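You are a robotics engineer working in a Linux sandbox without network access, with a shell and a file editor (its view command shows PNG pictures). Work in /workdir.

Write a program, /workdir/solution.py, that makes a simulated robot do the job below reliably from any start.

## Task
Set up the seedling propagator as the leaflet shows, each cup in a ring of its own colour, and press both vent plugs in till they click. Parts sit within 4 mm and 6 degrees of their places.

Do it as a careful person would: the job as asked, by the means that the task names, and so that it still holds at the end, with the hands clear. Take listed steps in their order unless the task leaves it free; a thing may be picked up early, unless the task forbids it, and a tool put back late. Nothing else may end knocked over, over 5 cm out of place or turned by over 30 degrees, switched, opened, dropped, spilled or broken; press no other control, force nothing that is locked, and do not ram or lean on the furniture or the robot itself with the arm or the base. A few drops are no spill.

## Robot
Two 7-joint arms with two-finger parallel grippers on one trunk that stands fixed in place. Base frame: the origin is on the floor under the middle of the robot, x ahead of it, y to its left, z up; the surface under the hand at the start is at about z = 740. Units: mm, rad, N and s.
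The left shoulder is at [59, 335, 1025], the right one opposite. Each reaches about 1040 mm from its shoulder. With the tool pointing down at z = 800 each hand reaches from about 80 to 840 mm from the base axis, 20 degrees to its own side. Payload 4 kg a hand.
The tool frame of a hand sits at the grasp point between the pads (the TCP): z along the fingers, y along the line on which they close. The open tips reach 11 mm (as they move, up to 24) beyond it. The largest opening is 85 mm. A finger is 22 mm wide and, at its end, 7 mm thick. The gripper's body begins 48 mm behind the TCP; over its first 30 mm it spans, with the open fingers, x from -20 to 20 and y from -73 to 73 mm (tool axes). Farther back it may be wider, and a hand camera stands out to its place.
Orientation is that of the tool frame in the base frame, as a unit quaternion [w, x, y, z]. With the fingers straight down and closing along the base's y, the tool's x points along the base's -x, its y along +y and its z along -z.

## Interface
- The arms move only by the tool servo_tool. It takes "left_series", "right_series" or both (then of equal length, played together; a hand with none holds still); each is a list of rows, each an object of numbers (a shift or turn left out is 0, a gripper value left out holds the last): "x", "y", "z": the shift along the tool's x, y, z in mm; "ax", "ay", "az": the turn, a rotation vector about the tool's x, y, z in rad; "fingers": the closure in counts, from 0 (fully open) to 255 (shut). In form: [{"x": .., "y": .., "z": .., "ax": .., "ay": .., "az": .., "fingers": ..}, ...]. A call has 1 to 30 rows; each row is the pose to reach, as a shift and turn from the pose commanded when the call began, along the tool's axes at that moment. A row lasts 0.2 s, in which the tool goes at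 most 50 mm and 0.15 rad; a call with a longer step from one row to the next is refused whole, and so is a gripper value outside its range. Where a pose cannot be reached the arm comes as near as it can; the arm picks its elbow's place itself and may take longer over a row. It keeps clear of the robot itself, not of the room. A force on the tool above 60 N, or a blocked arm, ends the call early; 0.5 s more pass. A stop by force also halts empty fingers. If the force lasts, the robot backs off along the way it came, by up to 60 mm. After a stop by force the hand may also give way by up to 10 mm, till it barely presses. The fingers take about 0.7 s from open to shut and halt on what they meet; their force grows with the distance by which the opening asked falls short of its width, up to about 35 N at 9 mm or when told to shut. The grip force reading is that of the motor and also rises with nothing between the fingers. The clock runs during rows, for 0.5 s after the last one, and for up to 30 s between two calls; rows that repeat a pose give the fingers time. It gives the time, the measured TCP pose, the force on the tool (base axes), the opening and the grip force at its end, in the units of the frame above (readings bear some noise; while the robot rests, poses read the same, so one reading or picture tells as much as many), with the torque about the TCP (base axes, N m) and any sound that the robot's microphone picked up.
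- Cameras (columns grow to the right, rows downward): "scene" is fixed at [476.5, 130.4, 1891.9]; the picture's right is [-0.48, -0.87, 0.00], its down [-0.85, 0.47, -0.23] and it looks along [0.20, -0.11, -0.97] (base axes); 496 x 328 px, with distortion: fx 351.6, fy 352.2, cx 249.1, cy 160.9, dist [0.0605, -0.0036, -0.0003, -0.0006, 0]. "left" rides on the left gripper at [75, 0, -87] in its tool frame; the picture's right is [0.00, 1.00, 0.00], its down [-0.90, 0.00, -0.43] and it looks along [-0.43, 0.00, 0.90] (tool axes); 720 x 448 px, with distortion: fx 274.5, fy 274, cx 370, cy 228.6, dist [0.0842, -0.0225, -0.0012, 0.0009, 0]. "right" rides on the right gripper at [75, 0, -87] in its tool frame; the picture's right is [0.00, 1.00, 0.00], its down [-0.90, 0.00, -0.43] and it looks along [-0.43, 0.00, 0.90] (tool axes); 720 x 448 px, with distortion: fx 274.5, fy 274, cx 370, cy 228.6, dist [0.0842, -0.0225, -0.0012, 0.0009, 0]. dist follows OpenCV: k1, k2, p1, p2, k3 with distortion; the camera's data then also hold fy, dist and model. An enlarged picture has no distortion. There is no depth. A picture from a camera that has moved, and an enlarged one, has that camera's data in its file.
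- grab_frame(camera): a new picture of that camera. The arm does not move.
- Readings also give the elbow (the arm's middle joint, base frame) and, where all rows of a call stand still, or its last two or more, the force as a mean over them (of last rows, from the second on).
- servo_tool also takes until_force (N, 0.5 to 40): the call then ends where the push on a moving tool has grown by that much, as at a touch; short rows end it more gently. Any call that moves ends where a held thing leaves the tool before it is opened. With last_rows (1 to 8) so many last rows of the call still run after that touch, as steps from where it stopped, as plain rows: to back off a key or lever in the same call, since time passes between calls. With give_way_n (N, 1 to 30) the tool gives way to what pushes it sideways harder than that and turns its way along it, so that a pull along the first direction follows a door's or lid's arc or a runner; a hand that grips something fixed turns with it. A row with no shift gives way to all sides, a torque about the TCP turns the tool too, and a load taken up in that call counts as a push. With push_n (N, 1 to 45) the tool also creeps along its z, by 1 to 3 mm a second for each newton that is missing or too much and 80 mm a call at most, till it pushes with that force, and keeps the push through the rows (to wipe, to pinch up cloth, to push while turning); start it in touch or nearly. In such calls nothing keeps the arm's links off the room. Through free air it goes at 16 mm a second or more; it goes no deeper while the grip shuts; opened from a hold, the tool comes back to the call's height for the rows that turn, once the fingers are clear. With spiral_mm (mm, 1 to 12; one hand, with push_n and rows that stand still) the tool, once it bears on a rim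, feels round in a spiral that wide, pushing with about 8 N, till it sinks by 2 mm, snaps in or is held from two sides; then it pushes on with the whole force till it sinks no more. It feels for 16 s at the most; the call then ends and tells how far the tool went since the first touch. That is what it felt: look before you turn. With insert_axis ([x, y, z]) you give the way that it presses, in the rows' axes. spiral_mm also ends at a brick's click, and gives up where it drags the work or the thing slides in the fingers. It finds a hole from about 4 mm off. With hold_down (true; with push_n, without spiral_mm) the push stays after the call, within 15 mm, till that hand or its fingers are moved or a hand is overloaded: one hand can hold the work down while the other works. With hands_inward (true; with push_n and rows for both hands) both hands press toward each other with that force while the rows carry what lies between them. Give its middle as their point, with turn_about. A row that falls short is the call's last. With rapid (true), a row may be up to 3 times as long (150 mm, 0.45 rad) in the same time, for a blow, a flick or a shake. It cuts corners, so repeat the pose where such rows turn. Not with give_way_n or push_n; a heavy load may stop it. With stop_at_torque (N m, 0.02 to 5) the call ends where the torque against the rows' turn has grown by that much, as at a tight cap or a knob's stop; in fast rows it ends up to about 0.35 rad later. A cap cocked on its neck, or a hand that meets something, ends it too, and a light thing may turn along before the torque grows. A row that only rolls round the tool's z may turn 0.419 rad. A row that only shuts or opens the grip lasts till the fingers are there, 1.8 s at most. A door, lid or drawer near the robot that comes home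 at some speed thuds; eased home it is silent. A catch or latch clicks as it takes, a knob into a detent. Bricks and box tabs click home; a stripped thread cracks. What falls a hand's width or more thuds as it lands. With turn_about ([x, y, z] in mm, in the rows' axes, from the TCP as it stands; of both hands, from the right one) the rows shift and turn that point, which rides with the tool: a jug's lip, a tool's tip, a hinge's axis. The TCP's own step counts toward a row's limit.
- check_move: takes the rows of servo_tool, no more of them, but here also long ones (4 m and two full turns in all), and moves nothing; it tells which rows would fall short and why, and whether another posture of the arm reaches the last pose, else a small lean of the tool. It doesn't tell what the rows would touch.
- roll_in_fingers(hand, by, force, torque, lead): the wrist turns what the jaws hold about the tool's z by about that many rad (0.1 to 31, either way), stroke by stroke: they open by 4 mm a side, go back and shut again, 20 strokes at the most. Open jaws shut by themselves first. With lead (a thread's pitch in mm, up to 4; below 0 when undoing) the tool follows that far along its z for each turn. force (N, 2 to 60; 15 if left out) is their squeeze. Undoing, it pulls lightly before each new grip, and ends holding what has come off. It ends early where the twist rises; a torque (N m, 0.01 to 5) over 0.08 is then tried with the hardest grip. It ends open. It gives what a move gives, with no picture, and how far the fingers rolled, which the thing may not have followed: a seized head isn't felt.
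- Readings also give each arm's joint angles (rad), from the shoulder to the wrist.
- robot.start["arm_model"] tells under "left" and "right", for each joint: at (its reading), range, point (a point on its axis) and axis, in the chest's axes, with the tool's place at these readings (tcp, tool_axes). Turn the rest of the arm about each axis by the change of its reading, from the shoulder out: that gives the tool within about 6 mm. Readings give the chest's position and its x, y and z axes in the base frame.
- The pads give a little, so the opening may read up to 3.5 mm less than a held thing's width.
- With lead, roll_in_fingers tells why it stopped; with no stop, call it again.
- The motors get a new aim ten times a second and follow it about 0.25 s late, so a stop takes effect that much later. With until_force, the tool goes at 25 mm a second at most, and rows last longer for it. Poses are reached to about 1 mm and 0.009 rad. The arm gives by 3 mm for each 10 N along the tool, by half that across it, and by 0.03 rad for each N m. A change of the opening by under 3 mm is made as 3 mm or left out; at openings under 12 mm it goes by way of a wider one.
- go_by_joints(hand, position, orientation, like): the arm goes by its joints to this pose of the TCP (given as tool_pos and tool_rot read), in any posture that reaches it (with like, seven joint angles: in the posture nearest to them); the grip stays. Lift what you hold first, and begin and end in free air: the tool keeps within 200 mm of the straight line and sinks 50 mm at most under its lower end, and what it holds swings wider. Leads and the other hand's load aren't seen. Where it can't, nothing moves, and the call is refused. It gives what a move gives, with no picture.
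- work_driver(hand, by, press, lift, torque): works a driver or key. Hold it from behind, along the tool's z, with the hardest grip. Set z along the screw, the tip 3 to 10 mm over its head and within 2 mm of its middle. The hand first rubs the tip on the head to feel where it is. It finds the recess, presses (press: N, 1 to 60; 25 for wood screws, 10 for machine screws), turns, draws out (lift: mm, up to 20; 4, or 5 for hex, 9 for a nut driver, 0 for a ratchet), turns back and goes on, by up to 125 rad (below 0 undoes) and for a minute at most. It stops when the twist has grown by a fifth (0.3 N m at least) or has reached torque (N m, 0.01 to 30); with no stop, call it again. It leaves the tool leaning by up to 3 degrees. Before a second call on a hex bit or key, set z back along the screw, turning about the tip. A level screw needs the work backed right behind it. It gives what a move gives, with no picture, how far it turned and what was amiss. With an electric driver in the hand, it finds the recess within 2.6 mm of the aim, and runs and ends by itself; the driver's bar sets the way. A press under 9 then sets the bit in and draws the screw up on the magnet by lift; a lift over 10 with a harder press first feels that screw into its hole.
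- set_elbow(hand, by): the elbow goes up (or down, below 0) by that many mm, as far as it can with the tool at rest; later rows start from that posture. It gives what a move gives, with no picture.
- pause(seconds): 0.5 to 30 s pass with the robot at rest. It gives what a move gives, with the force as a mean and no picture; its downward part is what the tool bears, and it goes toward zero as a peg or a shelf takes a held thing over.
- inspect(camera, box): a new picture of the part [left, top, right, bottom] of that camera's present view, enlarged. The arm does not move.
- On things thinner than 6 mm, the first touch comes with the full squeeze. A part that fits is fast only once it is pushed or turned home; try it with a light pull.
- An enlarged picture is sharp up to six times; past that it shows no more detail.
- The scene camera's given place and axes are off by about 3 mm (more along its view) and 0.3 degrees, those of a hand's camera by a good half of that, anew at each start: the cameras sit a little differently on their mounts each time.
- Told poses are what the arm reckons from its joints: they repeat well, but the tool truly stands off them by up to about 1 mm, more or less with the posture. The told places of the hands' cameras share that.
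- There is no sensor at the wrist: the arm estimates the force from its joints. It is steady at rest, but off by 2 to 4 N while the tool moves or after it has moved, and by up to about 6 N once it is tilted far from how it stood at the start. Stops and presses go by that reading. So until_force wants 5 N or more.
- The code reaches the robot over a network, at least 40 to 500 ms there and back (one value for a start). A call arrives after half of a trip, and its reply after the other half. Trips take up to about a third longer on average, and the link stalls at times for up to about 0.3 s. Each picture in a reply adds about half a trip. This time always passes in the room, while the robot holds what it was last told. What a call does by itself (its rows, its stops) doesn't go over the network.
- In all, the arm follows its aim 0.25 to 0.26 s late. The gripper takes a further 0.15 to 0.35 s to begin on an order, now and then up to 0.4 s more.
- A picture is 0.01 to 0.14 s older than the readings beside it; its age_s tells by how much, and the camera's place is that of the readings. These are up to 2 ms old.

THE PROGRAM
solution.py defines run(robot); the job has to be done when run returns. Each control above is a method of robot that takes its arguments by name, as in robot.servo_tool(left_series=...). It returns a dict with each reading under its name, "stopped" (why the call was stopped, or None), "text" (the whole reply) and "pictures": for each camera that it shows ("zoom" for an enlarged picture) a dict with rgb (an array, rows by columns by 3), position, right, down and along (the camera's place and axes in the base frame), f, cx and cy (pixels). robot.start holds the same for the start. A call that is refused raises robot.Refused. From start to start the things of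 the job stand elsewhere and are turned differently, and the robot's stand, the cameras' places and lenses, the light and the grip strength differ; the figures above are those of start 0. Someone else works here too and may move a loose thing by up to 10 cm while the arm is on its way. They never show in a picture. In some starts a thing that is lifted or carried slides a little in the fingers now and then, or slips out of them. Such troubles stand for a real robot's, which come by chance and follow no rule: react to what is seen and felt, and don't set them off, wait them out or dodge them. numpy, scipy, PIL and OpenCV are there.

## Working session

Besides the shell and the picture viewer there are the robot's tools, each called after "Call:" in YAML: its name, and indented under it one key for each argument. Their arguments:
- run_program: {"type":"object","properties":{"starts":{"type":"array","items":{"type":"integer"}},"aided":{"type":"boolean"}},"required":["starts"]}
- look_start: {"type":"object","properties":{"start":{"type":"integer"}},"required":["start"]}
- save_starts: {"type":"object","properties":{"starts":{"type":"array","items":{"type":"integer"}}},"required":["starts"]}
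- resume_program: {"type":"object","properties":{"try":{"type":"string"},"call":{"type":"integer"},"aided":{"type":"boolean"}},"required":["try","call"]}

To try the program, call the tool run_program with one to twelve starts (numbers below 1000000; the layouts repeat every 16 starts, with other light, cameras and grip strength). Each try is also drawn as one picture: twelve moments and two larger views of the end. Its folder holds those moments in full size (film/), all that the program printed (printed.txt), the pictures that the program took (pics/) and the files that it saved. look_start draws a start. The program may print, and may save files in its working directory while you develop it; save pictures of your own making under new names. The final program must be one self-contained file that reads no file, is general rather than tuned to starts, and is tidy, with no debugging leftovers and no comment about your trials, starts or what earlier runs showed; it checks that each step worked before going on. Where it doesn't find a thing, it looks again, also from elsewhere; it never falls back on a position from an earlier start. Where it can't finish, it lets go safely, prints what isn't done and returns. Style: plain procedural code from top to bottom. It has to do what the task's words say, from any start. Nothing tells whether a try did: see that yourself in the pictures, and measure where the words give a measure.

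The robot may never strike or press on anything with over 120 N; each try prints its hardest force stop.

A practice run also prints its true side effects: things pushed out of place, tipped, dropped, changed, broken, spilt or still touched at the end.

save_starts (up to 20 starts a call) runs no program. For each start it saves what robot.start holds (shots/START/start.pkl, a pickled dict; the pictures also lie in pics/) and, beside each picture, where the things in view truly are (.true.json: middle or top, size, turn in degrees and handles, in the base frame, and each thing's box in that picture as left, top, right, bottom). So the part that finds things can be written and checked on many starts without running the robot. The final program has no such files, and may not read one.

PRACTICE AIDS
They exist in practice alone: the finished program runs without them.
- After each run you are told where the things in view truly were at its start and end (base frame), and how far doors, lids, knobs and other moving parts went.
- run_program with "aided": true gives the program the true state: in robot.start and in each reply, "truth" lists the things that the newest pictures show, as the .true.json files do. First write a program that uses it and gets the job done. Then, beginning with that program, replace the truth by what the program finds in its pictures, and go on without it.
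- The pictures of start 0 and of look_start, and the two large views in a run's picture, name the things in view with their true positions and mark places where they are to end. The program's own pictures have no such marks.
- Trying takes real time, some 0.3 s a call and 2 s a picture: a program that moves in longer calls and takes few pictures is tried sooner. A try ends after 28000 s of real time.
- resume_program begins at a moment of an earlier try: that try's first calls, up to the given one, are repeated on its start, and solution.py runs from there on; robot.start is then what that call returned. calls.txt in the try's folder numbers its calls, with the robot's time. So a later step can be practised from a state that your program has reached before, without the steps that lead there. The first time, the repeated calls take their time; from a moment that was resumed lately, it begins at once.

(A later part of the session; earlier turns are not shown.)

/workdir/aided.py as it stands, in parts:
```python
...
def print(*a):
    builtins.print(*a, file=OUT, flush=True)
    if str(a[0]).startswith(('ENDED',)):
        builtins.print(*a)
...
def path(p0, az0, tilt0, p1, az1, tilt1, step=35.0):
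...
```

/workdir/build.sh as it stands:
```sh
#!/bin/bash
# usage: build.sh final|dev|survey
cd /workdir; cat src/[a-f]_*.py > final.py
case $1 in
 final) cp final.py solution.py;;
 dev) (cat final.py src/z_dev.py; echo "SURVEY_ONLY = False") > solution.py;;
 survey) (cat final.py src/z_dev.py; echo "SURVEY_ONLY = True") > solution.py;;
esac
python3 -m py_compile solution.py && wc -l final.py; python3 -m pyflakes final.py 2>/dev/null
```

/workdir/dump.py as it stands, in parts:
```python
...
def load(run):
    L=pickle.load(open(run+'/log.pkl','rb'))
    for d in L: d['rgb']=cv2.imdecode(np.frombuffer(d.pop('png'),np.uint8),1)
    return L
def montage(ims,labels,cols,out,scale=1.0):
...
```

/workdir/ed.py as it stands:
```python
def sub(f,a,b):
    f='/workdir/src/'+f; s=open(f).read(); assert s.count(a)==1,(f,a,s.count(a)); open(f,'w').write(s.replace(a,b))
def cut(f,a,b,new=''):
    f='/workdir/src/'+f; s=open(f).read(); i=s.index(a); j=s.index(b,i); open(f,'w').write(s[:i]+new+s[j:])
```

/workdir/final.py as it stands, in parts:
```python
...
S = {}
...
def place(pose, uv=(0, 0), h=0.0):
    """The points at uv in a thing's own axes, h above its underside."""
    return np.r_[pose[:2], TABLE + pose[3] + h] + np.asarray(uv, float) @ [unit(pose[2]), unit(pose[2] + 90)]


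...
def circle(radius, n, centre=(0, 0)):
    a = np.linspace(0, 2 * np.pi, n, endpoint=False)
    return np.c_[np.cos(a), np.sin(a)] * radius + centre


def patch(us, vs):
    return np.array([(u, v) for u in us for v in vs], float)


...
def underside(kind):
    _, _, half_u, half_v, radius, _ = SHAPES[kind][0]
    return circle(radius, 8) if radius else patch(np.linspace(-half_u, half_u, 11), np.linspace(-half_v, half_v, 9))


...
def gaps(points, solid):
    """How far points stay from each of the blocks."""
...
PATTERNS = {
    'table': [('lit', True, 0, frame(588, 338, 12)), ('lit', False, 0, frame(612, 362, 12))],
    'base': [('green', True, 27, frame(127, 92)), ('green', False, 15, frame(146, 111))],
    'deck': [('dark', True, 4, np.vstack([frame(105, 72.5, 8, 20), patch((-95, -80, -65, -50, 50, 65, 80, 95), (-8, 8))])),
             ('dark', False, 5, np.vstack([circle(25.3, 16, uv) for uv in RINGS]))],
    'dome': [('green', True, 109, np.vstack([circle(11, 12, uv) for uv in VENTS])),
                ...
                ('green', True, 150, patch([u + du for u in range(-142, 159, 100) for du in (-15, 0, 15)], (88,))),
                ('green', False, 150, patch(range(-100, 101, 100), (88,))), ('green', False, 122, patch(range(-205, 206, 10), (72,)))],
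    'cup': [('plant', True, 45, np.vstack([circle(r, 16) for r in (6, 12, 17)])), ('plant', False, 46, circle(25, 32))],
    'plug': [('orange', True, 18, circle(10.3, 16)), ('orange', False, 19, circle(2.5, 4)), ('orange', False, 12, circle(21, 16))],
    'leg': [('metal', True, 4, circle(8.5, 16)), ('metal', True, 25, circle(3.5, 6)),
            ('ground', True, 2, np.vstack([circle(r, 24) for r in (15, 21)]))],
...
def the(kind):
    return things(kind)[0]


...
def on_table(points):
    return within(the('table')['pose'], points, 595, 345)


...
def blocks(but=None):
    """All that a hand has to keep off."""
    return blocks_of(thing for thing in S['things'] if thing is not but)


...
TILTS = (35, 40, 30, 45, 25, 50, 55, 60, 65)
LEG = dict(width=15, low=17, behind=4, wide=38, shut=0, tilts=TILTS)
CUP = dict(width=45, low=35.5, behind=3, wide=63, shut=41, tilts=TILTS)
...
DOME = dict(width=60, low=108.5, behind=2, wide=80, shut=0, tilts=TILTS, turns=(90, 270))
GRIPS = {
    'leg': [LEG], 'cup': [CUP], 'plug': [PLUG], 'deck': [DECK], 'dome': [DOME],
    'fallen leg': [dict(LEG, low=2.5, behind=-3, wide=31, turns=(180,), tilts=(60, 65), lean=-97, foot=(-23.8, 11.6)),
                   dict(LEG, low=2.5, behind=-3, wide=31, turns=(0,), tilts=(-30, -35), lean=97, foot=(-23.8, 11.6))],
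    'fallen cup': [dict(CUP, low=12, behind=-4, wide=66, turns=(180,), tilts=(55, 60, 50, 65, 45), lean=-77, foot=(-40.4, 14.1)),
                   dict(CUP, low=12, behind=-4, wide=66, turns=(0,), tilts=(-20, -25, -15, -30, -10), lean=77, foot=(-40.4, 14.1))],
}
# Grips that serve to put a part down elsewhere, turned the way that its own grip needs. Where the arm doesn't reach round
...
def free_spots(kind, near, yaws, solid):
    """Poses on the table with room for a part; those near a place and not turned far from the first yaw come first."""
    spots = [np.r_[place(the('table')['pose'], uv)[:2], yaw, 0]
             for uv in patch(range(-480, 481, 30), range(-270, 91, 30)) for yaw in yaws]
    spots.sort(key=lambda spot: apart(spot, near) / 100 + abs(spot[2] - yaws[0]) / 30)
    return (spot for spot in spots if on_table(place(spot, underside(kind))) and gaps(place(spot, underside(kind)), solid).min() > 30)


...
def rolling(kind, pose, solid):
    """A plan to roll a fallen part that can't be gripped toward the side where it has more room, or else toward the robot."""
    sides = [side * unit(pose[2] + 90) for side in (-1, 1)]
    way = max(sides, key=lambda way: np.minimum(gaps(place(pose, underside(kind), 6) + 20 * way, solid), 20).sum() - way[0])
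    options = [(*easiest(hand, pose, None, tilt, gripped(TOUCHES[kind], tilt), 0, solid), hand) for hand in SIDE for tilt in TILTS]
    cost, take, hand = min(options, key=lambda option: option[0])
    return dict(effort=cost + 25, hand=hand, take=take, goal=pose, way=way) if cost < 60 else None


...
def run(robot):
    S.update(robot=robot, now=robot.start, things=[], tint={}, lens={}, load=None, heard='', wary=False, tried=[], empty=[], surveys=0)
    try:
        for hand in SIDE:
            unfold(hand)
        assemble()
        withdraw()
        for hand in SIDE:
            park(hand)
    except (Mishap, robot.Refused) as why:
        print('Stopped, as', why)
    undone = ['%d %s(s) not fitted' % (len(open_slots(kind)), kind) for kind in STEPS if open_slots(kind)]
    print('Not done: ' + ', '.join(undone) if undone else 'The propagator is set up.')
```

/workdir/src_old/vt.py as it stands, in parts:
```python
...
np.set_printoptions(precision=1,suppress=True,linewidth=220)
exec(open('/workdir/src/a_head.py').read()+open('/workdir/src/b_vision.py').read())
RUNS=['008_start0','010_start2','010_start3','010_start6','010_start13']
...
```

```bash
cd /workdir; cp final.py /tmp/before.py; python3 - <<'EOF'
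import sys
sys.path.insert(0,'/workdir/src'); sys.path.insert(0,'/workdir')
from ed import *
sub('b_vision.py','''                ('green', False, 150, patch(range(-100, 101, 100), (88,))), ('green', False, 122,''','''                ('green', False, 150, patch(range(-100, 101, 100), (88,))),
                ('green', False, 122,''')
sub('b_vision.py','''('orange', False, 19, circle(2.5, 4)), ('orange', False, 12,''','''('orange', False, 19, circle(2.5, 4)),
             ('orange', False, 12,''')
sub('e_plan.py','''    'fallen cup': [dict(CUP, low=12, behind=-4, wide=66, turns=(180,), tilts=(55, 60, 50, 65, 45), lean=-77, foot=(-40.4, 14.1)),
                   dict(CUP, low=12, behind=-4, wide=66, turns=(0,), tilts=(-20, -25, -15, -30, -10), lean=77, foot=(-40.4, 14.1))],
''','''    'fallen cup': [dict(LYING_CUP, turns=(180,), tilts=(55, 60, 50, 65, 45), lean=-77),
                   dict(LYING_CUP, turns=(0,), tilts=(-20, -25, -15, -30, -10), lean=77)],
''')
sub('e_plan.py','''    'fallen leg': [dict(LEG, low=2.5, behind=-3, wide=31, turns=(180,), tilts=(60, 65), lean=-97, foot=(-23.8, 11.6)),
                   dict(LEG, low=2.5, behind=-3, wide=31, turns=(0,), tilts=(-30, -35), lean=97, foot=(-23.8, 11.6))],
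''','''    'fallen leg': [dict(LYING_LEG, turns=(180,), tilts=(60, 65), lean=-97),
                   dict(LYING_LEG, turns=(0,), tilts=(-30, -35), lean=97)],
''')
sub('e_plan.py','''GRIPS = {
    'leg': [LEG]''','''LYING_LEG = dict(LEG, low=2.5, behind=-3, wide=31, foot=(-23.8, 11.6))
LYING_CUP = dict(CUP, low=12, behind=-4, wide=66, foot=(-40.4, 14.1))
GRIPS = {
    'leg': [LEG]''')
sub('e_plan.py','''    return (spot for spot in spots if on_table(place(spot, underside(kind))) and gaps(place(spot, underside(kind)), solid).min() > 30)
''','''    outlines = ((spot, place(spot, underside(kind))) for spot in spots)
    return (spot for spot, outline in outlines if on_table(outline) and gaps(outline, solid).min() > 30)
''')
sub('e_plan.py','''0, solid), hand) for hand in SIDE for tilt in TILTS]''','''0, solid), hand)
               for hand in SIDE for tilt in TILTS]''')
sub('f_job.py','''load=None, heard='', wary=False, tried''','''load=None, heard='',
             wary=False, tried''')
EOF
./build.sh final; awk '{ if (length($0)>130) print FILENAME": "FNR": "length($0) }' solution.py; cp /tmp/before.py /tmp/before_mod.py; cd /tmp; OMP_NUM_THREADS=1 timeout 300 python3 - <<'EOF'
import sys,pickle,copy,numpy as np
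from itertools import islice
sys.path.insert(0,'/workdir'); sys.path.insert(0,'/tmp')
import final as F, before_mod as B
print(F.GRIPS==B.GRIPS, F.DETOUR_GRIPS==B.DETOUR_GRIPS, all(str(F.PATTERNS[k])==str(B.PATTERNS[k]) for k in F.PATTERNS))
W=pickle.load(open('/workdir/worlds.pkl','rb')); r=[]
for M in (F,B):
    M.S.update(things=copy.deepcopy(W[5]),tried=[],empty=[],load=None); d=M.the('dome')
    r.append(np.array(list(islice(M.free_spots('dome',d['pose'],(0,30),M.blocks(d)),50))))
print(r[0].shape,(r[0]==r[1]).all())
EOF
cp /workdir/solution.py /workdir/solution_cand_057.py
```

```text
1398 final.py
True True True
(45, 4) True
```

Call:
run_program:
  starts: [1036,1037,1038,1039,1040,1041,1042,1043,1044,1045]
  aided: false

```text
start 1036: the program ran to its end; ended at 797 s after 376 calls; force stops 0; side effects: none; picture: runs/057_start1036/film.png
truly, at the start (base frame, mm): deck leg middle [531.0, -295.0, 762.0], turned 166.0 degrees; deck leg middle [547.0, 242.0, 762.0], turned 11.0 degrees; deck leg middle [599.0, 127.0, 762.0], turned 166.0 degrees; deck leg middle [624.0, 308.0, 762.0], turned 117.0 degrees; cup deck middle [813.0, -420.0, 756.0], turned -90.0 degrees; red seedling cup middle [615.0, -364.0, 782.0], turned -13.0 degrees; white seedling cup middle [544.0, -585.0, 782.0], turned -84.0 degrees; yellow seedling cup middle [677.0, -562.0, 782.0], turned -57.0 degrees; yellow seedling cup middle [627.0, -469.0, 782.0], turned 6.0 degrees; white seedling cup middle [627.0, -279.0, 782.0], turned -143.0 degrees; red seedling cup middle [533.0, -367.0, 782.0], turned 147.0 degrees; clear dome middle [805.0, 226.0, 805.0], turned -95.0 degrees; vent plug middle [563.0, -208.0, 749.0], turned 114.0 degrees; vent plug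 middle [610.0, 31.0, 749.0], turned 82.0 degrees; propagator base middle [773.0, -145.0, 755.0], turned -90.0 degrees
truly, at the end (base frame, mm): deck leg middle [833.0, -244.0, 766.0], turned 169.0 degrees; deck leg middle [834.0, -46.0, 766.0], turned 13.0 degrees; deck leg middle [706.0, -243.0, 766.0], turned 128.0 degrees; deck leg middle [708.0, -45.0, 766.0], turned 132.0 degrees; cup deck middle [770.0, -144.0, 794.0], turned -91.0 degrees; red seedling cup middle [813.0, -78.0, 791.0], turned -23.0 degrees; white seedling cup middle [813.0, -144.0, 791.0], turned -54.0 degrees; yellow seedling cup middle [812.0, -211.0, 791.0], turned 40.0 degrees; yellow seedling cup middle [728.0, -77.0, 791.0], turned 94.0 degrees; white seedling cup middle [728.0, -143.0, 791.0], turned -128.0 degrees; red seedling cup middle [728.0, -210.0, 791.0], turned -160.0 degrees; clear dome middle [770.0, -146.0, 823.0], turned -91.0 degrees; vent plug middle [769.0, -221.0, 874.0], turned 108.0 degrees; vent plug middle [771.0, -71.0, 874.0], turned 80.0 degrees
Looking again, as a cup has been moved
The propagator is set up.

start 1037: the program ran to its end; ended at 1561 s after 660 calls; force stops 0; side effects: pg cup on the floor; picture: runs/057_start1037/film.png
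truly, at the start (base frame, mm): deck leg middle [581.0, -5.0, 762.0], turned -151.0 degrees; deck leg middle [659.0, 292.0, 762.0], turned 83.0 degrees; deck leg middle [651.0, 478.0, 762.0], turned -79.0 degrees; deck leg middle [742.0, 295.0, 762.0], turned 111.0 degrees; cup deck middle [881.0, -226.0, 756.0], turned -85.0 degrees; red seedling cup middle [665.0, -116.0, 782.0], turned -83.0 degrees; white seedling cup middle [627.0, 98.0, 782.0], turned -27.0 degrees; yellow seedling cup middle [722.0, -439.0, 782.0], turned -180.0 degrees; yellow seedling cup middle [661.0, -206.0, 782.0], turned 21.0 degrees; white seedling cup middle [601.0, -299.0, 782.0], turned -27.0 degrees; red seedling cup middle [718.0, -304.0, 782.0], turned -144.0 degrees; clear dome middle [1026.0, 402.0, 805.0], turned -174.0 degrees; vent plug middle [587.0, -231.0, 749.0], turned 126.0 degrees; vent plug middle [594.0, 208.0, 749.0], turned 35.0 degrees; propagator base middle [823.0, 55.0, 755.0], turned -90.0 degrees
truly, at the end (base frame, mm): deck leg middle [761.0, -44.0, 766.0], turned 170.0 degrees; deck leg middle [887.0, -44.0, 766.0], turned 44.0 degrees; deck leg middle [761.0, 154.0, 766.0], turned -85.0 degrees; deck leg middle [887.0, 154.0, 766.0], turned 123.0 degrees; cup deck middle [824.0, 55.0, 794.0], turned -90.0 degrees; red seedling cup middle [867.0, 121.0, 791.0], turned -94.0 degrees; white seedling cup middle [265.0, 17.0, 23.0], turned -90.0 degrees; yellow seedling cup middle [866.0, -12.0, 791.0], turned -140.0 degrees; yellow seedling cup middle [782.0, 121.0, 791.0], turned 43.0 degrees; white seedling cup middle [866.0, 55.0, 791.0], turned -27.0 degrees; red seedling cup middle [781.0, -11.0, 791.0], turned -124.0 degrees; clear dome middle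 [1026.0, 402.0, 805.0], turned -174.0 degrees; vent plug middle [587.0, -231.0, 749.0], turned 126.0 degrees; vent plug middle [594.0, 208.0, 749.0], turned 35.0 degrees
Looking again, as the left hand did not get through: stopped in row 5 (left hand): the held thing left the tool; the commanded pose is now the measured one
Looking again, as no cup was found within reach
Looking again, as the cup is not where it was
Looking again, as no cup was found within reach
Looking again, as the cup is not where it was
Looking again, as the cup is not where it was
Looking again, as the cup is not where it was
Looking again, as the cup is not where it was
Looking again, as the cup is not where it was
Looking again, as the cup is not where it was
Looking again, as no cup was found within reach
Looking again, as the cup is not where it was
Looking again, as no cup was found within reach
Looking again, as the cup is not where it was
Looking again, as the cup is not where it was
Looking again, as no cup was found within reach
Not done: 1 cup(s) not fitted, 1 dome(s) not fitted, 2 plug(s) not fitted

start 1038: the program ran to its end; ended at 760 s after 378 calls; force stops 0; side effects: none; picture: runs/057_start1038/film.png
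truly, at the start (base frame, mm): deck leg middle [549.0, 257.0, 762.0], turned -37.0 degrees; deck leg middle [638.0, 16.0, 762.0], turned -167.0 degrees; deck leg middle [635.0, -148.0, 762.0], turned 80.0 degrees; deck leg middle [591.0, 186.0, 762.0], turned 180.0 degrees; cup deck middle [854.0, -460.0, 756.0], turned -125.0 degrees; red seedling cup middle [640.0, -503.0, 782.0], turned 137.0 degrees; white seedling cup middle [651.0, -317.0, 782.0], turned -178.0 degrees; yellow seedling cup middle [626.0, -231.0, 782.0], turned 114.0 degrees; yellow seedling cup middle [574.0, -313.0, 782.0], turned 11.0 degrees; white seedling cup middle [535.0, -498.0, 782.0], turned 178.0 degrees; red seedling cup middle [555.0, -181.0, 782.0], turned 90.0 degrees; clear dome middle [786.0, 221.0, 805.0], turned 166.0 degrees; vent plug middle [534.0, 95.0, 749.0], turned 172.0 degrees; vent plug middle [646.0, -402.0, 749.0], turned -35.0 degrees; propagator base middle [773.0, -95.0, 755.0], turned -90.0 degrees
truly, at the end (base frame, mm): deck leg middle [708.0, 5.0, 766.0], turned -24.0 degrees; deck leg middle [708.0, -193.0, 766.0], turned 165.0 degrees; deck leg middle [834.0, -193.0, 766.0], turned 84.0 degrees; deck leg middle [834.0, 4.0, 766.0], turned -169.0 degrees; cup deck middle [770.0, -94.0, 794.0], turned -90.0 degrees; red seedling cup middle [728.0, -159.0, 791.0], turned -165.0 degrees; white seedling cup middle [729.0, -93.0, 791.0], turned -171.0 degrees; yellow seedling cup middle [729.0, -28.0, 791.0], turned 110.0 degrees; yellow seedling cup middle [812.0, -160.0, 791.0], turned 72.0 degrees; white seedling cup middle [812.0, -95.0, 791.0], turned -174.0 degrees; red seedling cup middle [814.0, -29.0, 791.0], turned 68.0 degrees; clear dome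 middle [771.0, -94.0, 823.0], turned 89.0 degrees; vent plug middle [772.0, -19.0, 874.0], turned 171.0 degrees; vent plug middle [770.0, -169.0, 874.0], turned -17.0 degrees
Looking again, as the cup is not between the fingers
The propagator is set up.

start 1039: the program ran to its end; ended at 943 s after 444 calls; force stops 0; side effects: none; picture: runs/057_start1039/film.png
truly, at the start (base frame, mm): deck leg middle [661.0, 330.0, 762.0], turned 168.0 degrees; deck leg middle [624.0, 85.0, 762.0], turned 66.0 degrees; deck leg middle [646.0, 137.0, 762.0], turned 72.0 degrees; deck leg middle [541.0, 123.0, 762.0], turned 127.0 degrees; cup deck middle [829.0, -325.0, 756.0], turned -88.0 degrees; red seedling cup middle [534.0, -345.0, 782.0], turned -56.0 degrees; white seedling cup middle [626.0, -491.0, 782.0], turned -141.0 degrees; yellow seedling cup middle [671.0, -410.0, 782.0], turned 50.0 degrees; yellow seedling cup middle [610.0, -39.0, 782.0], turned 56.0 degrees; white seedling cup middle [655.0, -245.0, 782.0], turned -103.0 degrees; red seedling cup middle [599.0, -150.0, 782.0], turned -117.0 degrees; clear dome middle [817.0, 305.0, 805.0], turned -90.0 degrees; vent plug middle [539.0, 255.0, 749.0], turned 79.0 degrees; vent plug middle [597.0, -216.0, 749.0], turned -2.0 degrees; propagator base middle [773.0, -45.0, 755.0], turned -90.0 degrees
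truly, at the end (base frame, mm): deck leg middle [709.0, 53.0, 766.0], turned 176.0 degrees; deck leg middle [709.0, -145.0, 766.0], turned 32.0 degrees; deck leg middle [835.0, 53.0, 766.0], turned 54.0 degrees; cup deck middle [772.0, -47.0, 794.0], turned -90.0 degrees; red seedling cup middle [730.0, -113.0, 791.0], turned -9.0 degrees; white seedling cup middle [729.0, -46.0, 791.0], turned 94.0 degrees; yellow seedling cup middle [815.0, -113.0, 791.0], turned 143.0 degrees; yellow seedling cup middle [731.0, 20.0, 791.0], turned 41.0 degrees; white seedling cup middle [815.0, -46.0, 791.0], turned -111.0 degrees; red seedling cup middle [815.0, 19.0, 791.0], turned -150.0 degrees; clear dome middle [773.0, -47.0, 823.0], turned -90.0 degrees; vent plug middle [772.0, 28.0, 874.0], turned 66.0 degrees; vent plug middle [773.0, -122.0, 874.0], turned 1.0 degrees
Looking again, as the right hand did not get through: stopped in row 4 (right hand): the held thing left the tool; the commanded pose is now the measured one
Looking again, as the right hand did not get through: stopped in row 3 (right hand): the held thing left the tool; the commanded pose is now the measured one
The propagator is set up.

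start 1040: the program ran to its end; ended at 1001 s after 460 calls; force stops 0; side effects: none; picture: runs/057_start1040/film.png
truly, at the start (base frame, mm): deck leg middle [535.0, -5.0, 762.0], turned -88.0 degrees; deck leg middle [555.0, 201.0, 762.0], turned -133.0 degrees; deck leg middle [564.0, 299.0, 762.0], turned -104.0 degrees; deck leg middle [572.0, 421.0, 762.0], turned -180.0 degrees; cup deck middle [803.0, -324.0, 756.0], turned -87.0 degrees; red seedling cup middle [597.0, -274.0, 782.0], turned -106.0 degrees; white seedling cup middle [605.0, -71.0, 782.0], turned -7.0 degrees; yellow seedling cup middle [654.0, -455.0, 782.0], turned -37.0 degrees; yellow seedling cup middle [616.0, 3.0, 782.0], turned 62.0 degrees; white seedling cup middle [608.0, -201.0, 782.0], turned 110.0 degrees; red seedling cup middle [647.0, -350.0, 782.0], turned 90.0 degrees; clear dome middle [763.0, 273.0, 805.0], turned -96.0 degrees; vent plug middle [541.0, -169.0, 749.0], turned 12.0 degrees; vent plug middle [570.0, 104.0, 749.0], turned 96.0 degrees; propagator base middle [773.0, -45.0, 755.0], turned -90.0 degrees
truly, at the end (base frame, mm): deck leg middle [709.0, -146.0, 766.0], turned -125.0 degrees; deck leg middle [835.0, -144.0, 766.0], turned 141.0 degrees; deck leg middle [833.0, 54.0, 766.0], turned -106.0 degrees; deck leg middle [707.0, 52.0, 766.0], turned 178.0 degrees; cup deck middle [771.0, -46.0, 794.0], turned -90.0 degrees; red seedling cup middle [813.0, 21.0, 791.0], turned -131.0 degrees; white seedling cup middle [813.0, -46.0, 791.0], turned -30.0 degrees; yellow seedling cup middle [813.0, -111.0, 791.0], turned 39.0 degrees; yellow seedling cup middle [728.0, 20.0, 791.0], turned 47.0 degrees; white seedling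 cup middle [730.0, -47.0, 791.0], turned 133.0 degrees; red seedling cup middle [729.0, -112.0, 791.0], turned 91.0 degrees; clear dome middle [772.0, -46.0, 823.0], turned -89.0 degrees; vent plug middle [771.0, 29.0, 874.0], turned 96.0 degrees
Looking again, as the right hand did not get through: stopped in row 4 (right hand): the held thing left the tool; the commanded pose is now the measured one
Looking again, as the dome stays on the rim
The propagator is set up.

start 1041: the program ran to its end; ended at 830 s after 399 calls; force stops 0; side effects: none; picture: runs/057_start1041/film.png
truly, at the start (base frame, mm): deck leg middle [621.0, 227.0, 762.0], turned -176.0 degrees; deck leg middle [640.0, 160.0, 762.0], turned -162.0 degrees; deck leg middle [622.0, 316.0, 762.0], turned -158.0 degrees; deck leg middle [546.0, 21.0, 762.0], turned 100.0 degrees; cup deck middle [879.0, -361.0, 756.0], turned 77.0 degrees; red seedling cup middle [688.0, -318.0, 782.0], turned -50.0 degrees; white seedling cup middle [586.0, -357.0, 782.0], turned -128.0 degrees; yellow seedling cup middle [568.0, -47.0, 782.0], turned 31.0 degrees; yellow seedling cup middle [581.0, -254.0, 782.0], turned 75.0 degrees; white seedling cup middle [559.0, -498.0, 782.0], turned 113.0 degrees; red seedling cup middle [678.0, -237.0, 782.0], turned 16.0 degrees; clear dome middle [798.0, 289.0, 805.0], turned -97.0 degrees; vent plug middle [598.0, 35.0, 749.0], turned 76.0 degrees; vent plug middle [589.0, -136.0, 749.0], turned 68.0 degrees; propagator base middle [773.0, -45.0, 755.0], turned -90.0 degrees
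truly, at the end (base frame, mm): deck leg middle [836.0, 53.0, 766.0], turned -173.0 degrees; deck leg middle [836.0, -145.0, 766.0], turned 163.0 degrees; deck leg middle [710.0, 53.0, 766.0], turned -149.0 degrees; deck leg middle [710.0, -144.0, 766.0], turned 117.0 degrees; cup deck middle [774.0, -46.0, 794.0], turned 90.0 degrees; red seedling cup middle [732.0, -112.0, 791.0], turned -5.0 degrees; white seedling cup middle [733.0, -47.0, 791.0], turned -117.0 degrees; yellow seedling cup middle [732.0, 21.0, 791.0], turned 22.0 degrees; yellow seedling cup middle [816.0, -112.0, 791.0], turned 103.0 degrees; white seedling cup middle [816.0, -45.0, 791.0], turned 127.0 degrees; red seedling cup middle [815.0, 18.0, 791.0], turned 5.0 degrees; clear dome middle [774.0, -45.0, 823.0], turned -90.0 degrees; vent plug middle [774.0, 30.0, 874.0], turned 81.0 degrees; vent plug middle [774.0, -120.0, 874.0], turned 66.0 degrees
Looking again, as the cup is not between the fingers
Looking again, as the dome stays on the rim
The propagator is set up.

start 1042: the program ran to its end; ended at 722 s after 370 calls; force stops 0; side effects: none; picture: runs/057_start1042/film.png
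truly, at the start (base frame, mm): deck leg middle [642.0, 162.0, 762.0], turned 152.0 degrees; deck leg middle [596.0, 456.0, 762.0], turned 114.0 degrees; deck leg middle [624.0, 279.0, 762.0], turned 155.0 degrees; deck leg middle [595.0, 112.0, 762.0], turned -45.0 degrees; cup deck middle [913.0, -286.0, 756.0], turned -113.0 degrees; red seedling cup middle [713.0, -363.0, 782.0], turned -168.0 degrees; white seedling cup middle [630.0, -413.0, 782.0], turned -12.0 degrees; yellow seedling cup middle [563.0, -160.0, 782.0], turned 131.0 degrees; yellow seedling cup middle [581.0, -272.0, 782.0], turned -172.0 degrees; white seedling cup middle [630.0, -41.0, 782.0], turned -164.0 degrees; red seedling cup middle [722.0, -203.0, 782.0], turned 122.0 degrees; clear dome middle [764.0, 322.0, 805.0], turned -91.0 degrees; vent plug middle [538.0, 236.0, 749.0], turned 80.0 degrees; vent plug middle [569.0, -21.0, 749.0], turned 16.0 degrees
truly, at the end (base frame, mm): deck leg middle [834.0, -94.0, 766.0], turned 129.0 degrees; deck leg middle [710.0, 105.0, 766.0], turned 115.0 degrees; deck leg middle [836.0, 103.0, 766.0], turned 158.0 degrees; deck leg middle [708.0, -94.0, 766.0], turned -36.0 degrees; cup deck middle [773.0, 6.0, 794.0], turned -90.0 degrees; red seedling cup middle [730.0, -60.0, 791.0], turned -117.0 degrees; white seedling cup middle [814.0, 5.0, 791.0], turned -4.0 degrees; yellow seedling cup middle [730.0, 72.0, 791.0], turned 122.0 degrees; yellow seedling cup middle [815.0, -61.0, 791.0], turned -101.0 degrees; white seedling cup middle [730.0, 5.0, 791.0], turned -165.0 degrees; red seedling cup middle [815.0, 71.0, 791.0], turned 91.0 degrees; clear dome middle [772.0, 4.0, 823.0], turned -90.0 degrees; vent plug middle [772.0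, 79.0, 874.0], turned 72.0 degrees; vent plug middle [772.0, -71.0, 874.0], turned 7.0 degrees
Looking again, as the cup is not between the fingers
The propagator is set up.

start 1043: the program ran to its end; ended at 804 s after 388 calls; force stops 0; side effects: none; picture: runs/057_start1043/film.png
truly, at the start (base frame, mm): deck leg middle [634.0, 153.0, 762.0], turned -123.0 degrees; deck leg middle [602.0, 363.0, 762.0], turned 19.0 degrees; deck leg middle [647.0, 340.0, 762.0], turned 30.0 degrees; deck leg middle [503.0, 172.0, 762.0], turned -98.0 degrees; cup deck middle [871.0, -390.0, 756.0], turned 46.0 degrees; red seedling cup middle [572.0, -3.0, 782.0], turned -105.0 degrees; white seedling cup middle [563.0, -257.0, 782.0], turned 75.0 degrees; yellow seedling cup middle [619.0, -374.0, 782.0], turned -63.0 degrees; yellow seedling cup middle [736.0, -201.0, 782.0], turned 159.0 degrees; white seedling cup middle [633.0, -82.0, 782.0], turned 90.0 degrees; red seedling cup middle [652.0, -193.0, 782.0], turned -27.0 degrees; clear dome middle [790.0, 328.0, 805.0], turned -87.0 degrees; vent plug middle [565.0, 122.0, 749.0], turned -17.0 degrees; vent plug middle [576.0, -125.0, 749.0], turned -119.0 degrees
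truly, at the end (base frame, mm): deck leg middle [837.0, -95.0, 766.0], turned -154.0 degrees; deck leg middle [712.0, 104.0, 766.0], turned 29.0 degrees; deck leg middle [838.0, 104.0, 766.0], turned 34.0 degrees; deck leg middle [711.0, -94.0, 766.0], turned -91.0 degrees; cup deck middle [775.0, 5.0, 794.0], turned 90.0 degrees; red seedling cup middle [818.0, 70.0, 791.0], turned -142.0 degrees; white seedling cup middle [818.0, 5.0, 791.0], turned 69.0 degrees; yellow seedling cup middle [817.0, -60.0, 791.0], turned 10.0 degrees; yellow seedling cup middle [734.0, 71.0, 791.0], turned 135.0 degrees; white seedling cup middle [733.0, 6.0, 791.0], turned 94.0 degrees; red seedling cup middle [733.0, -60.0, 791.0], turned 13.0 degrees; clear dome middle [776.0, 4.0, 823.0], turned -90.0 degrees; vent plug middle [776.0, 79.0, 874.0], turned -14.0 degrees; vent plug middle [776.0, -71.0, 874.0], turned -123.0 degrees
Looking again, as the dome is not where it was
The propagator is set up.

start 1044: the program ran to its end; ended at 618 s after 330 calls; force stops 0; side effects: none; picture: runs/057_start1044/film.png
truly, at the start (base frame, mm): deck leg middle [573.0, -174.0, 762.0], turned 50.0 degrees; deck leg middle [727.0, 70.0, 762.0], turned -167.0 degrees; deck leg middle [664.0, -51.0, 762.0], turned -14.0 degrees; deck leg middle [607.0, 45.0, 762.0], turned -58.0 degrees; cup deck middle [849.0, -394.0, 756.0], turned 89.0 degrees; red seedling cup middle [683.0, -503.0, 782.0], turned -66.0 degrees; white seedling cup middle [706.0, -412.0, 782.0], turned -111.0 degrees; yellow seedling cup middle [647.0, -129.0, 782.0], turned 114.0 degrees; yellow seedling cup middle [671.0, -207.0, 782.0], turned -68.0 degrees; white seedling cup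 middle [670.0, -321.0, 782.0], turned 88.0 degrees; red seedling cup middle [609.0, -399.0, 782.0], turned 11.0 degrees; clear dome middle [804.0, 270.0, 805.0], turned -68.0 degrees; vent plug middle [611.0, -269.0, 749.0], turned -26.0 degrees; vent plug middle [628.0, 184.0, 749.0], turned -158.0 degrees
truly, at the end (base frame, mm): deck leg middle [760.0, 4.0, 766.0], turned 129.0 degrees; deck leg middle [760.0, -194.0, 766.0], turned -17.0 degrees; deck leg middle [886.0, 3.0, 766.0], turned -36.0 degrees; cup deck middle [823.0, -95.0, 794.0], turned 90.0 degrees; red seedling cup middle [781.0, -161.0, 791.0], turned -11.0 degrees; white seedling cup middle [866.0, -95.0, 791.0], turned -109.0 degrees; yellow seedling cup middle [782.0, -29.0, 791.0], turned 104.0 degrees; yellow seedling cup middle [866.0, -162.0, 791.0], turned -48.0 degrees; white seedling cup middle [781.0, -95.0, 791.0], turned 84.0 degrees; red seedling cup middle [866.0, -29.0, 791.0], turned 6.0 degrees; clear dome middle [823.0, -97.0, 823.0], turned -90.0 degrees; vent plug middle [823.0, -172.0, 874.0], turned -22.0 degrees; vent plug middle [823.0, -22.0, 874.0], turned -168.0 degrees
The propagator is set up.

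start 1045: the program ran to its end; ended at 888 s after 395 calls; force stops 0; side effects: none; picture: runs/057_start1045/film.png
truly, at the start (base frame, mm): deck leg middle [573.0, 32.0, 762.0], turned -1.0 degrees; deck leg middle [604.0, 313.0, 762.0], turned -76.0 degrees; deck leg middle [687.0, 441.0, 762.0], turned 138.0 degrees; deck leg middle [628.0, 239.0, 762.0], turned -123.0 degrees; cup deck middle [812.0, -338.0, 756.0], turned -86.0 degrees; red seedling cup middle [652.0, -226.0, 782.0], turned -88.0 degrees; white seedling cup middle [669.0, -303.0, 782.0], turned -144.0 degrees; yellow seedling cup middle [538.0, -261.0, 782.0], turned -127.0 degrees; yellow seedling cup middle [601.0, -458.0, 782.0], turned 156.0 degrees; white seedling cup middle [529.0, -362.0, 782.0], turned 27.0 degrees; red seedling cup middle [606.0, -83.0, 782.0], turned -125.0 degrees; clear dome middle [939.0, 301.0, 805.0], turned -172.0 degrees; vent plug middle [577.0, -181.0, 749.0], turned 75.0 degrees; vent plug middle [712.0, 142.0, 749.0], turned 143.0 degrees; propagator base middle [773.0, -45.0, 755.0], turned -90.0 degrees
truly, at the end (base frame, mm): deck leg middle [837.0, -144.0, 766.0], turned -22.0 degrees; deck leg middle [837.0, 54.0, 766.0], turned -62.0 degrees; deck leg middle [711.0, 54.0, 766.0], turned 137.0 degrees; deck leg middle [711.0, -144.0, 766.0], turned -130.0 degrees; cup deck middle [774.0, -44.0, 794.0], turned -90.0 degrees; red seedling cup middle [731.0, -110.0, 791.0], turned -52.0 degrees; white seedling cup middle [732.0, -43.0, 791.0], turned -146.0 degrees; yellow seedling cup middle [733.0, 22.0, 791.0], turned -122.0 degrees; yellow seedling cup middle [816.0, -110.0, 791.0], turned -126.0 degrees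; white seedling cup middle [816.0, -45.0, 791.0], turned 43.0 degrees; red seedling cup middle [817.0, 22.0, 791.0], turned -161.0 degrees; clear dome middle [775.0, -47.0, 823.0], turned 90.0 degrees; vent plug middle [775.0, -122.0, 874.0], turned 73.0 degrees; vent plug middle [775.0, 28.0, 874.0], turned 138.0 degrees
Looking again, as the left hand did not get through: stopped in row 5 (left hand): the held thing left the tool; the commanded pose is now the measured one
Looking again, as the left hand did not get through: stopped in row 10 (left hand): the held thing left the tool; the commanded pose is now the measured one
The propagator is set up.
```

View /workdir/runs/057_start1037/film.png

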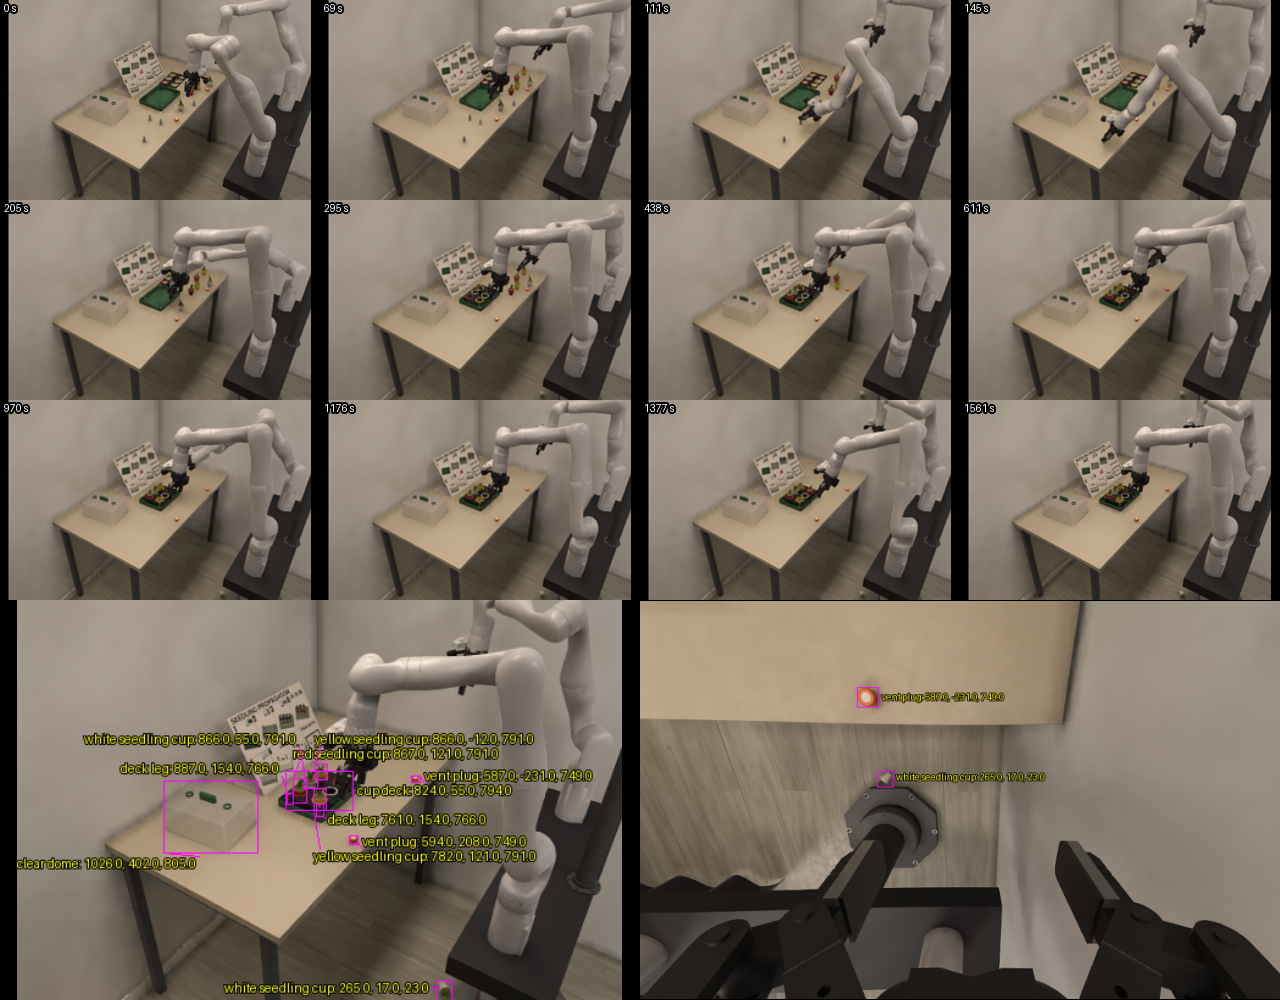

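View /workdir/runs/057_start1040/film.png

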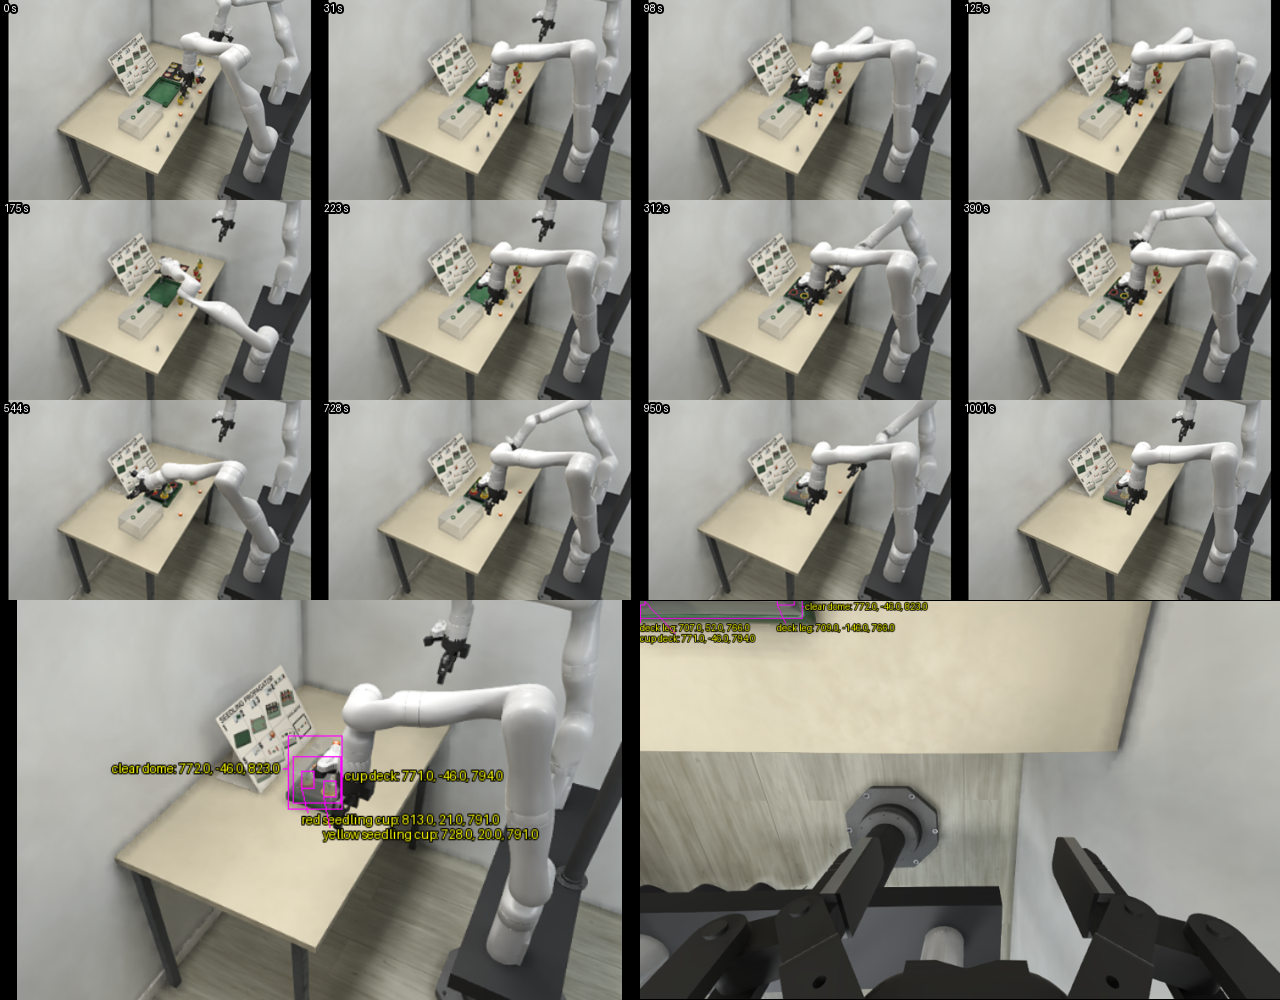

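```bash
cd /workdir; cp solution.py solution_final_057.py; grep -n "left the tool" runs/057_start1037/calls.txt | cut -c1-200; sed -n 1,3p runs/057_start1037/calls.txt | cut -c1-200; ls runs/057_start1037/pics | grep png | tr '\n' ' ' | cut -c1-2500
```

```text
1 1.0 s servo_tool
2 6.6 s servo_tool
3 8.4 s servo_tool
000_left.png 000_right.png 000_scene.png 010_left.png 013_left.png 015_left.png 019_right.png 021_right.png 024_right.png 031_left.png 035_left.png 040_left.png 050_left.png 052_left.png 056_left.png 061_left.png 069_left.png 073_left.png 077_left.png 081_left.png 091_left.png 099_right.png 103_right.png 108_right.png 116_right.png 120_right.png 123_right.png 127_right.png 133_right.png 142_right.png 148_left.png 152_left.png 159_left.png 161_left.png 164_left.png 168_right.png 172_right.png 177_right.png 181_right.png 184_right.png 193_right.png 202_right.png 210_left.png 213_left.png 219_left.png 228_left.png 235_right.png 239_right.png 250_right.png 257_right.png 265_left.png 268_left.png 273_left.png 284_left.png 290_right.png 293_right.png 299_right.png 308_right.png 315_left.png 317_left.png 319_left.png 323_right.png 328_right.png 332_right.png 340_right.png 354_left.png 356_left.png 359_left.png 363_right.png 369_right.png 375_right.png 381_left.png 383_left.png 385_left.png 390_right.png 395_right.png 400_right.png 406_left.png 411_left.png 413_left.png 415_left.png 420_right.png 424_right.png 428_right.png 432_right.png 439_left.png 441_left.png 443_left.png 446_right.png 449_right.png 453_right.png 459_left.png 465_left.png 467_left.png 469_left.png 472_right.png 476_right.png 480_right.png 484_right.png 492_left.png 494_left.png 496_left.png 501_right.png 505_right.png 510_right.png 515_right.png 524_left.png 526_left.png 528_left.png 533_right.png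 537_right.png 542_right.png 546_right.png 555_left.png 557_left.png 559_left.png 564_right.png 569_right.png 574_right.png 580_left.png 582_left.png 584_left.png 588_right.png 592_right.png 596_right.png 601_left.png 608_left.png 610_left.png 612_left.png 615_right.png 619_right.png 623_right.png 628_left.png 630_left.png 632_left.png 636_right.png 640_right.png 644_right.png 649_left.png 654_left.png 656_left.png 658_left.png 662_right.png 665_right.png 669_right.png 673_left.png 677_left.png 679_left.png 682_left.png 687_right.png 690_right.png 694_right.png 698_left.png 700_left.png 702_left.png 705_right.png 708_right.png 711_right.png 
```

```bash
cd /workdir; python3 - <<'EOF'
import glob,cv2,numpy as np
from dump import montage
ims=[];lab=[]
for s in range(1036,1046):
    f=sorted(glob.glob('runs/057_start%d/pics/*.png'%s))[-1]
    im=cv2.imread(f)[...,::-1]; ims.append(np.ascontiguousarray(im[0:400,100:620])); lab.append('%d %s'%(s,f.split('/')[-1]))
montage(ims,lab,4,'pics/end057.png',0.75)
ims=[];lab=[]
for n in ('265_left','268_left','273_left','284_left','290_right','293_right','299_right','308_right','315_left','317_left','319_left','323_right'):
    ims.append(cv2.imread('runs/057_start1037/pics/%s.png'%n)[...,::-1]); lab.append(n)
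montage(ims,lab,3,'pics/slip1037.png',0.7)
EOF
sed -n 225,300p runs/057_start1037/calls.txt | tr '\n' ';' | cut -c1-2000
```

```text
225 462.2 s servo_tool;226 464.0 s servo_tool;227 465.2 s servo_tool;228 469.8 s servo_tool;229 471.4 s servo_tool;230 471.4 s grab_frame;231 475.8 s servo_tool;232 478.7 s servo_tool;233 478.8 s grab_frame;234 480.1 s servo_tool;235 481.3 s servo_tool;236 484.7 s servo_tool;237 485.8 s servo_tool;238 485.9 s grab_frame;239 488.6 s servo_tool;240 491.3 s servo_tool;241 492.3 s servo_tool;242 493.3 s servo_tool;243 494.3 s servo_tool;244 497.6 s servo_tool;245 498.8 s servo_tool;246 500.4 s servo_tool;247 502.1 s servo_tool;248 502.3 s grab_frame;249 509.8 s servo_tool;250 511.4 s servo_tool;251 512.9 s servo_tool;252 514.3 s servo_tool;253 514.4 s grab_frame;254 518.6 s servo_tool;255 521.6 s servo_tool;256 521.6 s grab_frame;257 523.1 s servo_tool;258 524.3 s servo_tool;259 525.7 s servo_tool;260 527.4 s servo_tool;261 529.4 s servo_tool;262 529.5 s grab_frame;263 531.9 s servo_tool;264 534.7 s servo_tool;265 535.7 s servo_tool;266 539.2 s servo_tool;267 540.7 s servo_tool;268 542.3 s servo_tool;269 543.9 s servo_tool;270 544.1 s grab_frame;271 547.2 s servo_tool;272 548.8 s servo_tool;273 551.0 s servo_tool;274 553.0 s servo_tool;275 554.6 s servo_tool;276 556.4 s servo_tool;277 556.5 s grab_frame;278 559.3 s servo_tool;279 559.4 s grab_frame;280 562.8 s servo_tool;281 562.9 s grab_frame;282 566.5 s servo_tool;283 568.1 s servo_tool;284 569.1 s servo_tool;285 569.2 s grab_frame;286 570.6 s servo_tool;287 572.2 s servo_tool;288 573.6 s servo_tool;289 573.7 s grab_frame;290 575.3 s servo_tool;291 577.1 s servo_tool;292 578.7 s servo_tool;293 578.7 s grab_frame;294 611.0 s servo_tool;295 612.8 s servo_tool;296 614.7 s set_elbow;297 615.9 s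 servo_tool;298 617.2 s set_elbow;299 618.5 s servo_tool;300 618.6 s grab_frame;
```

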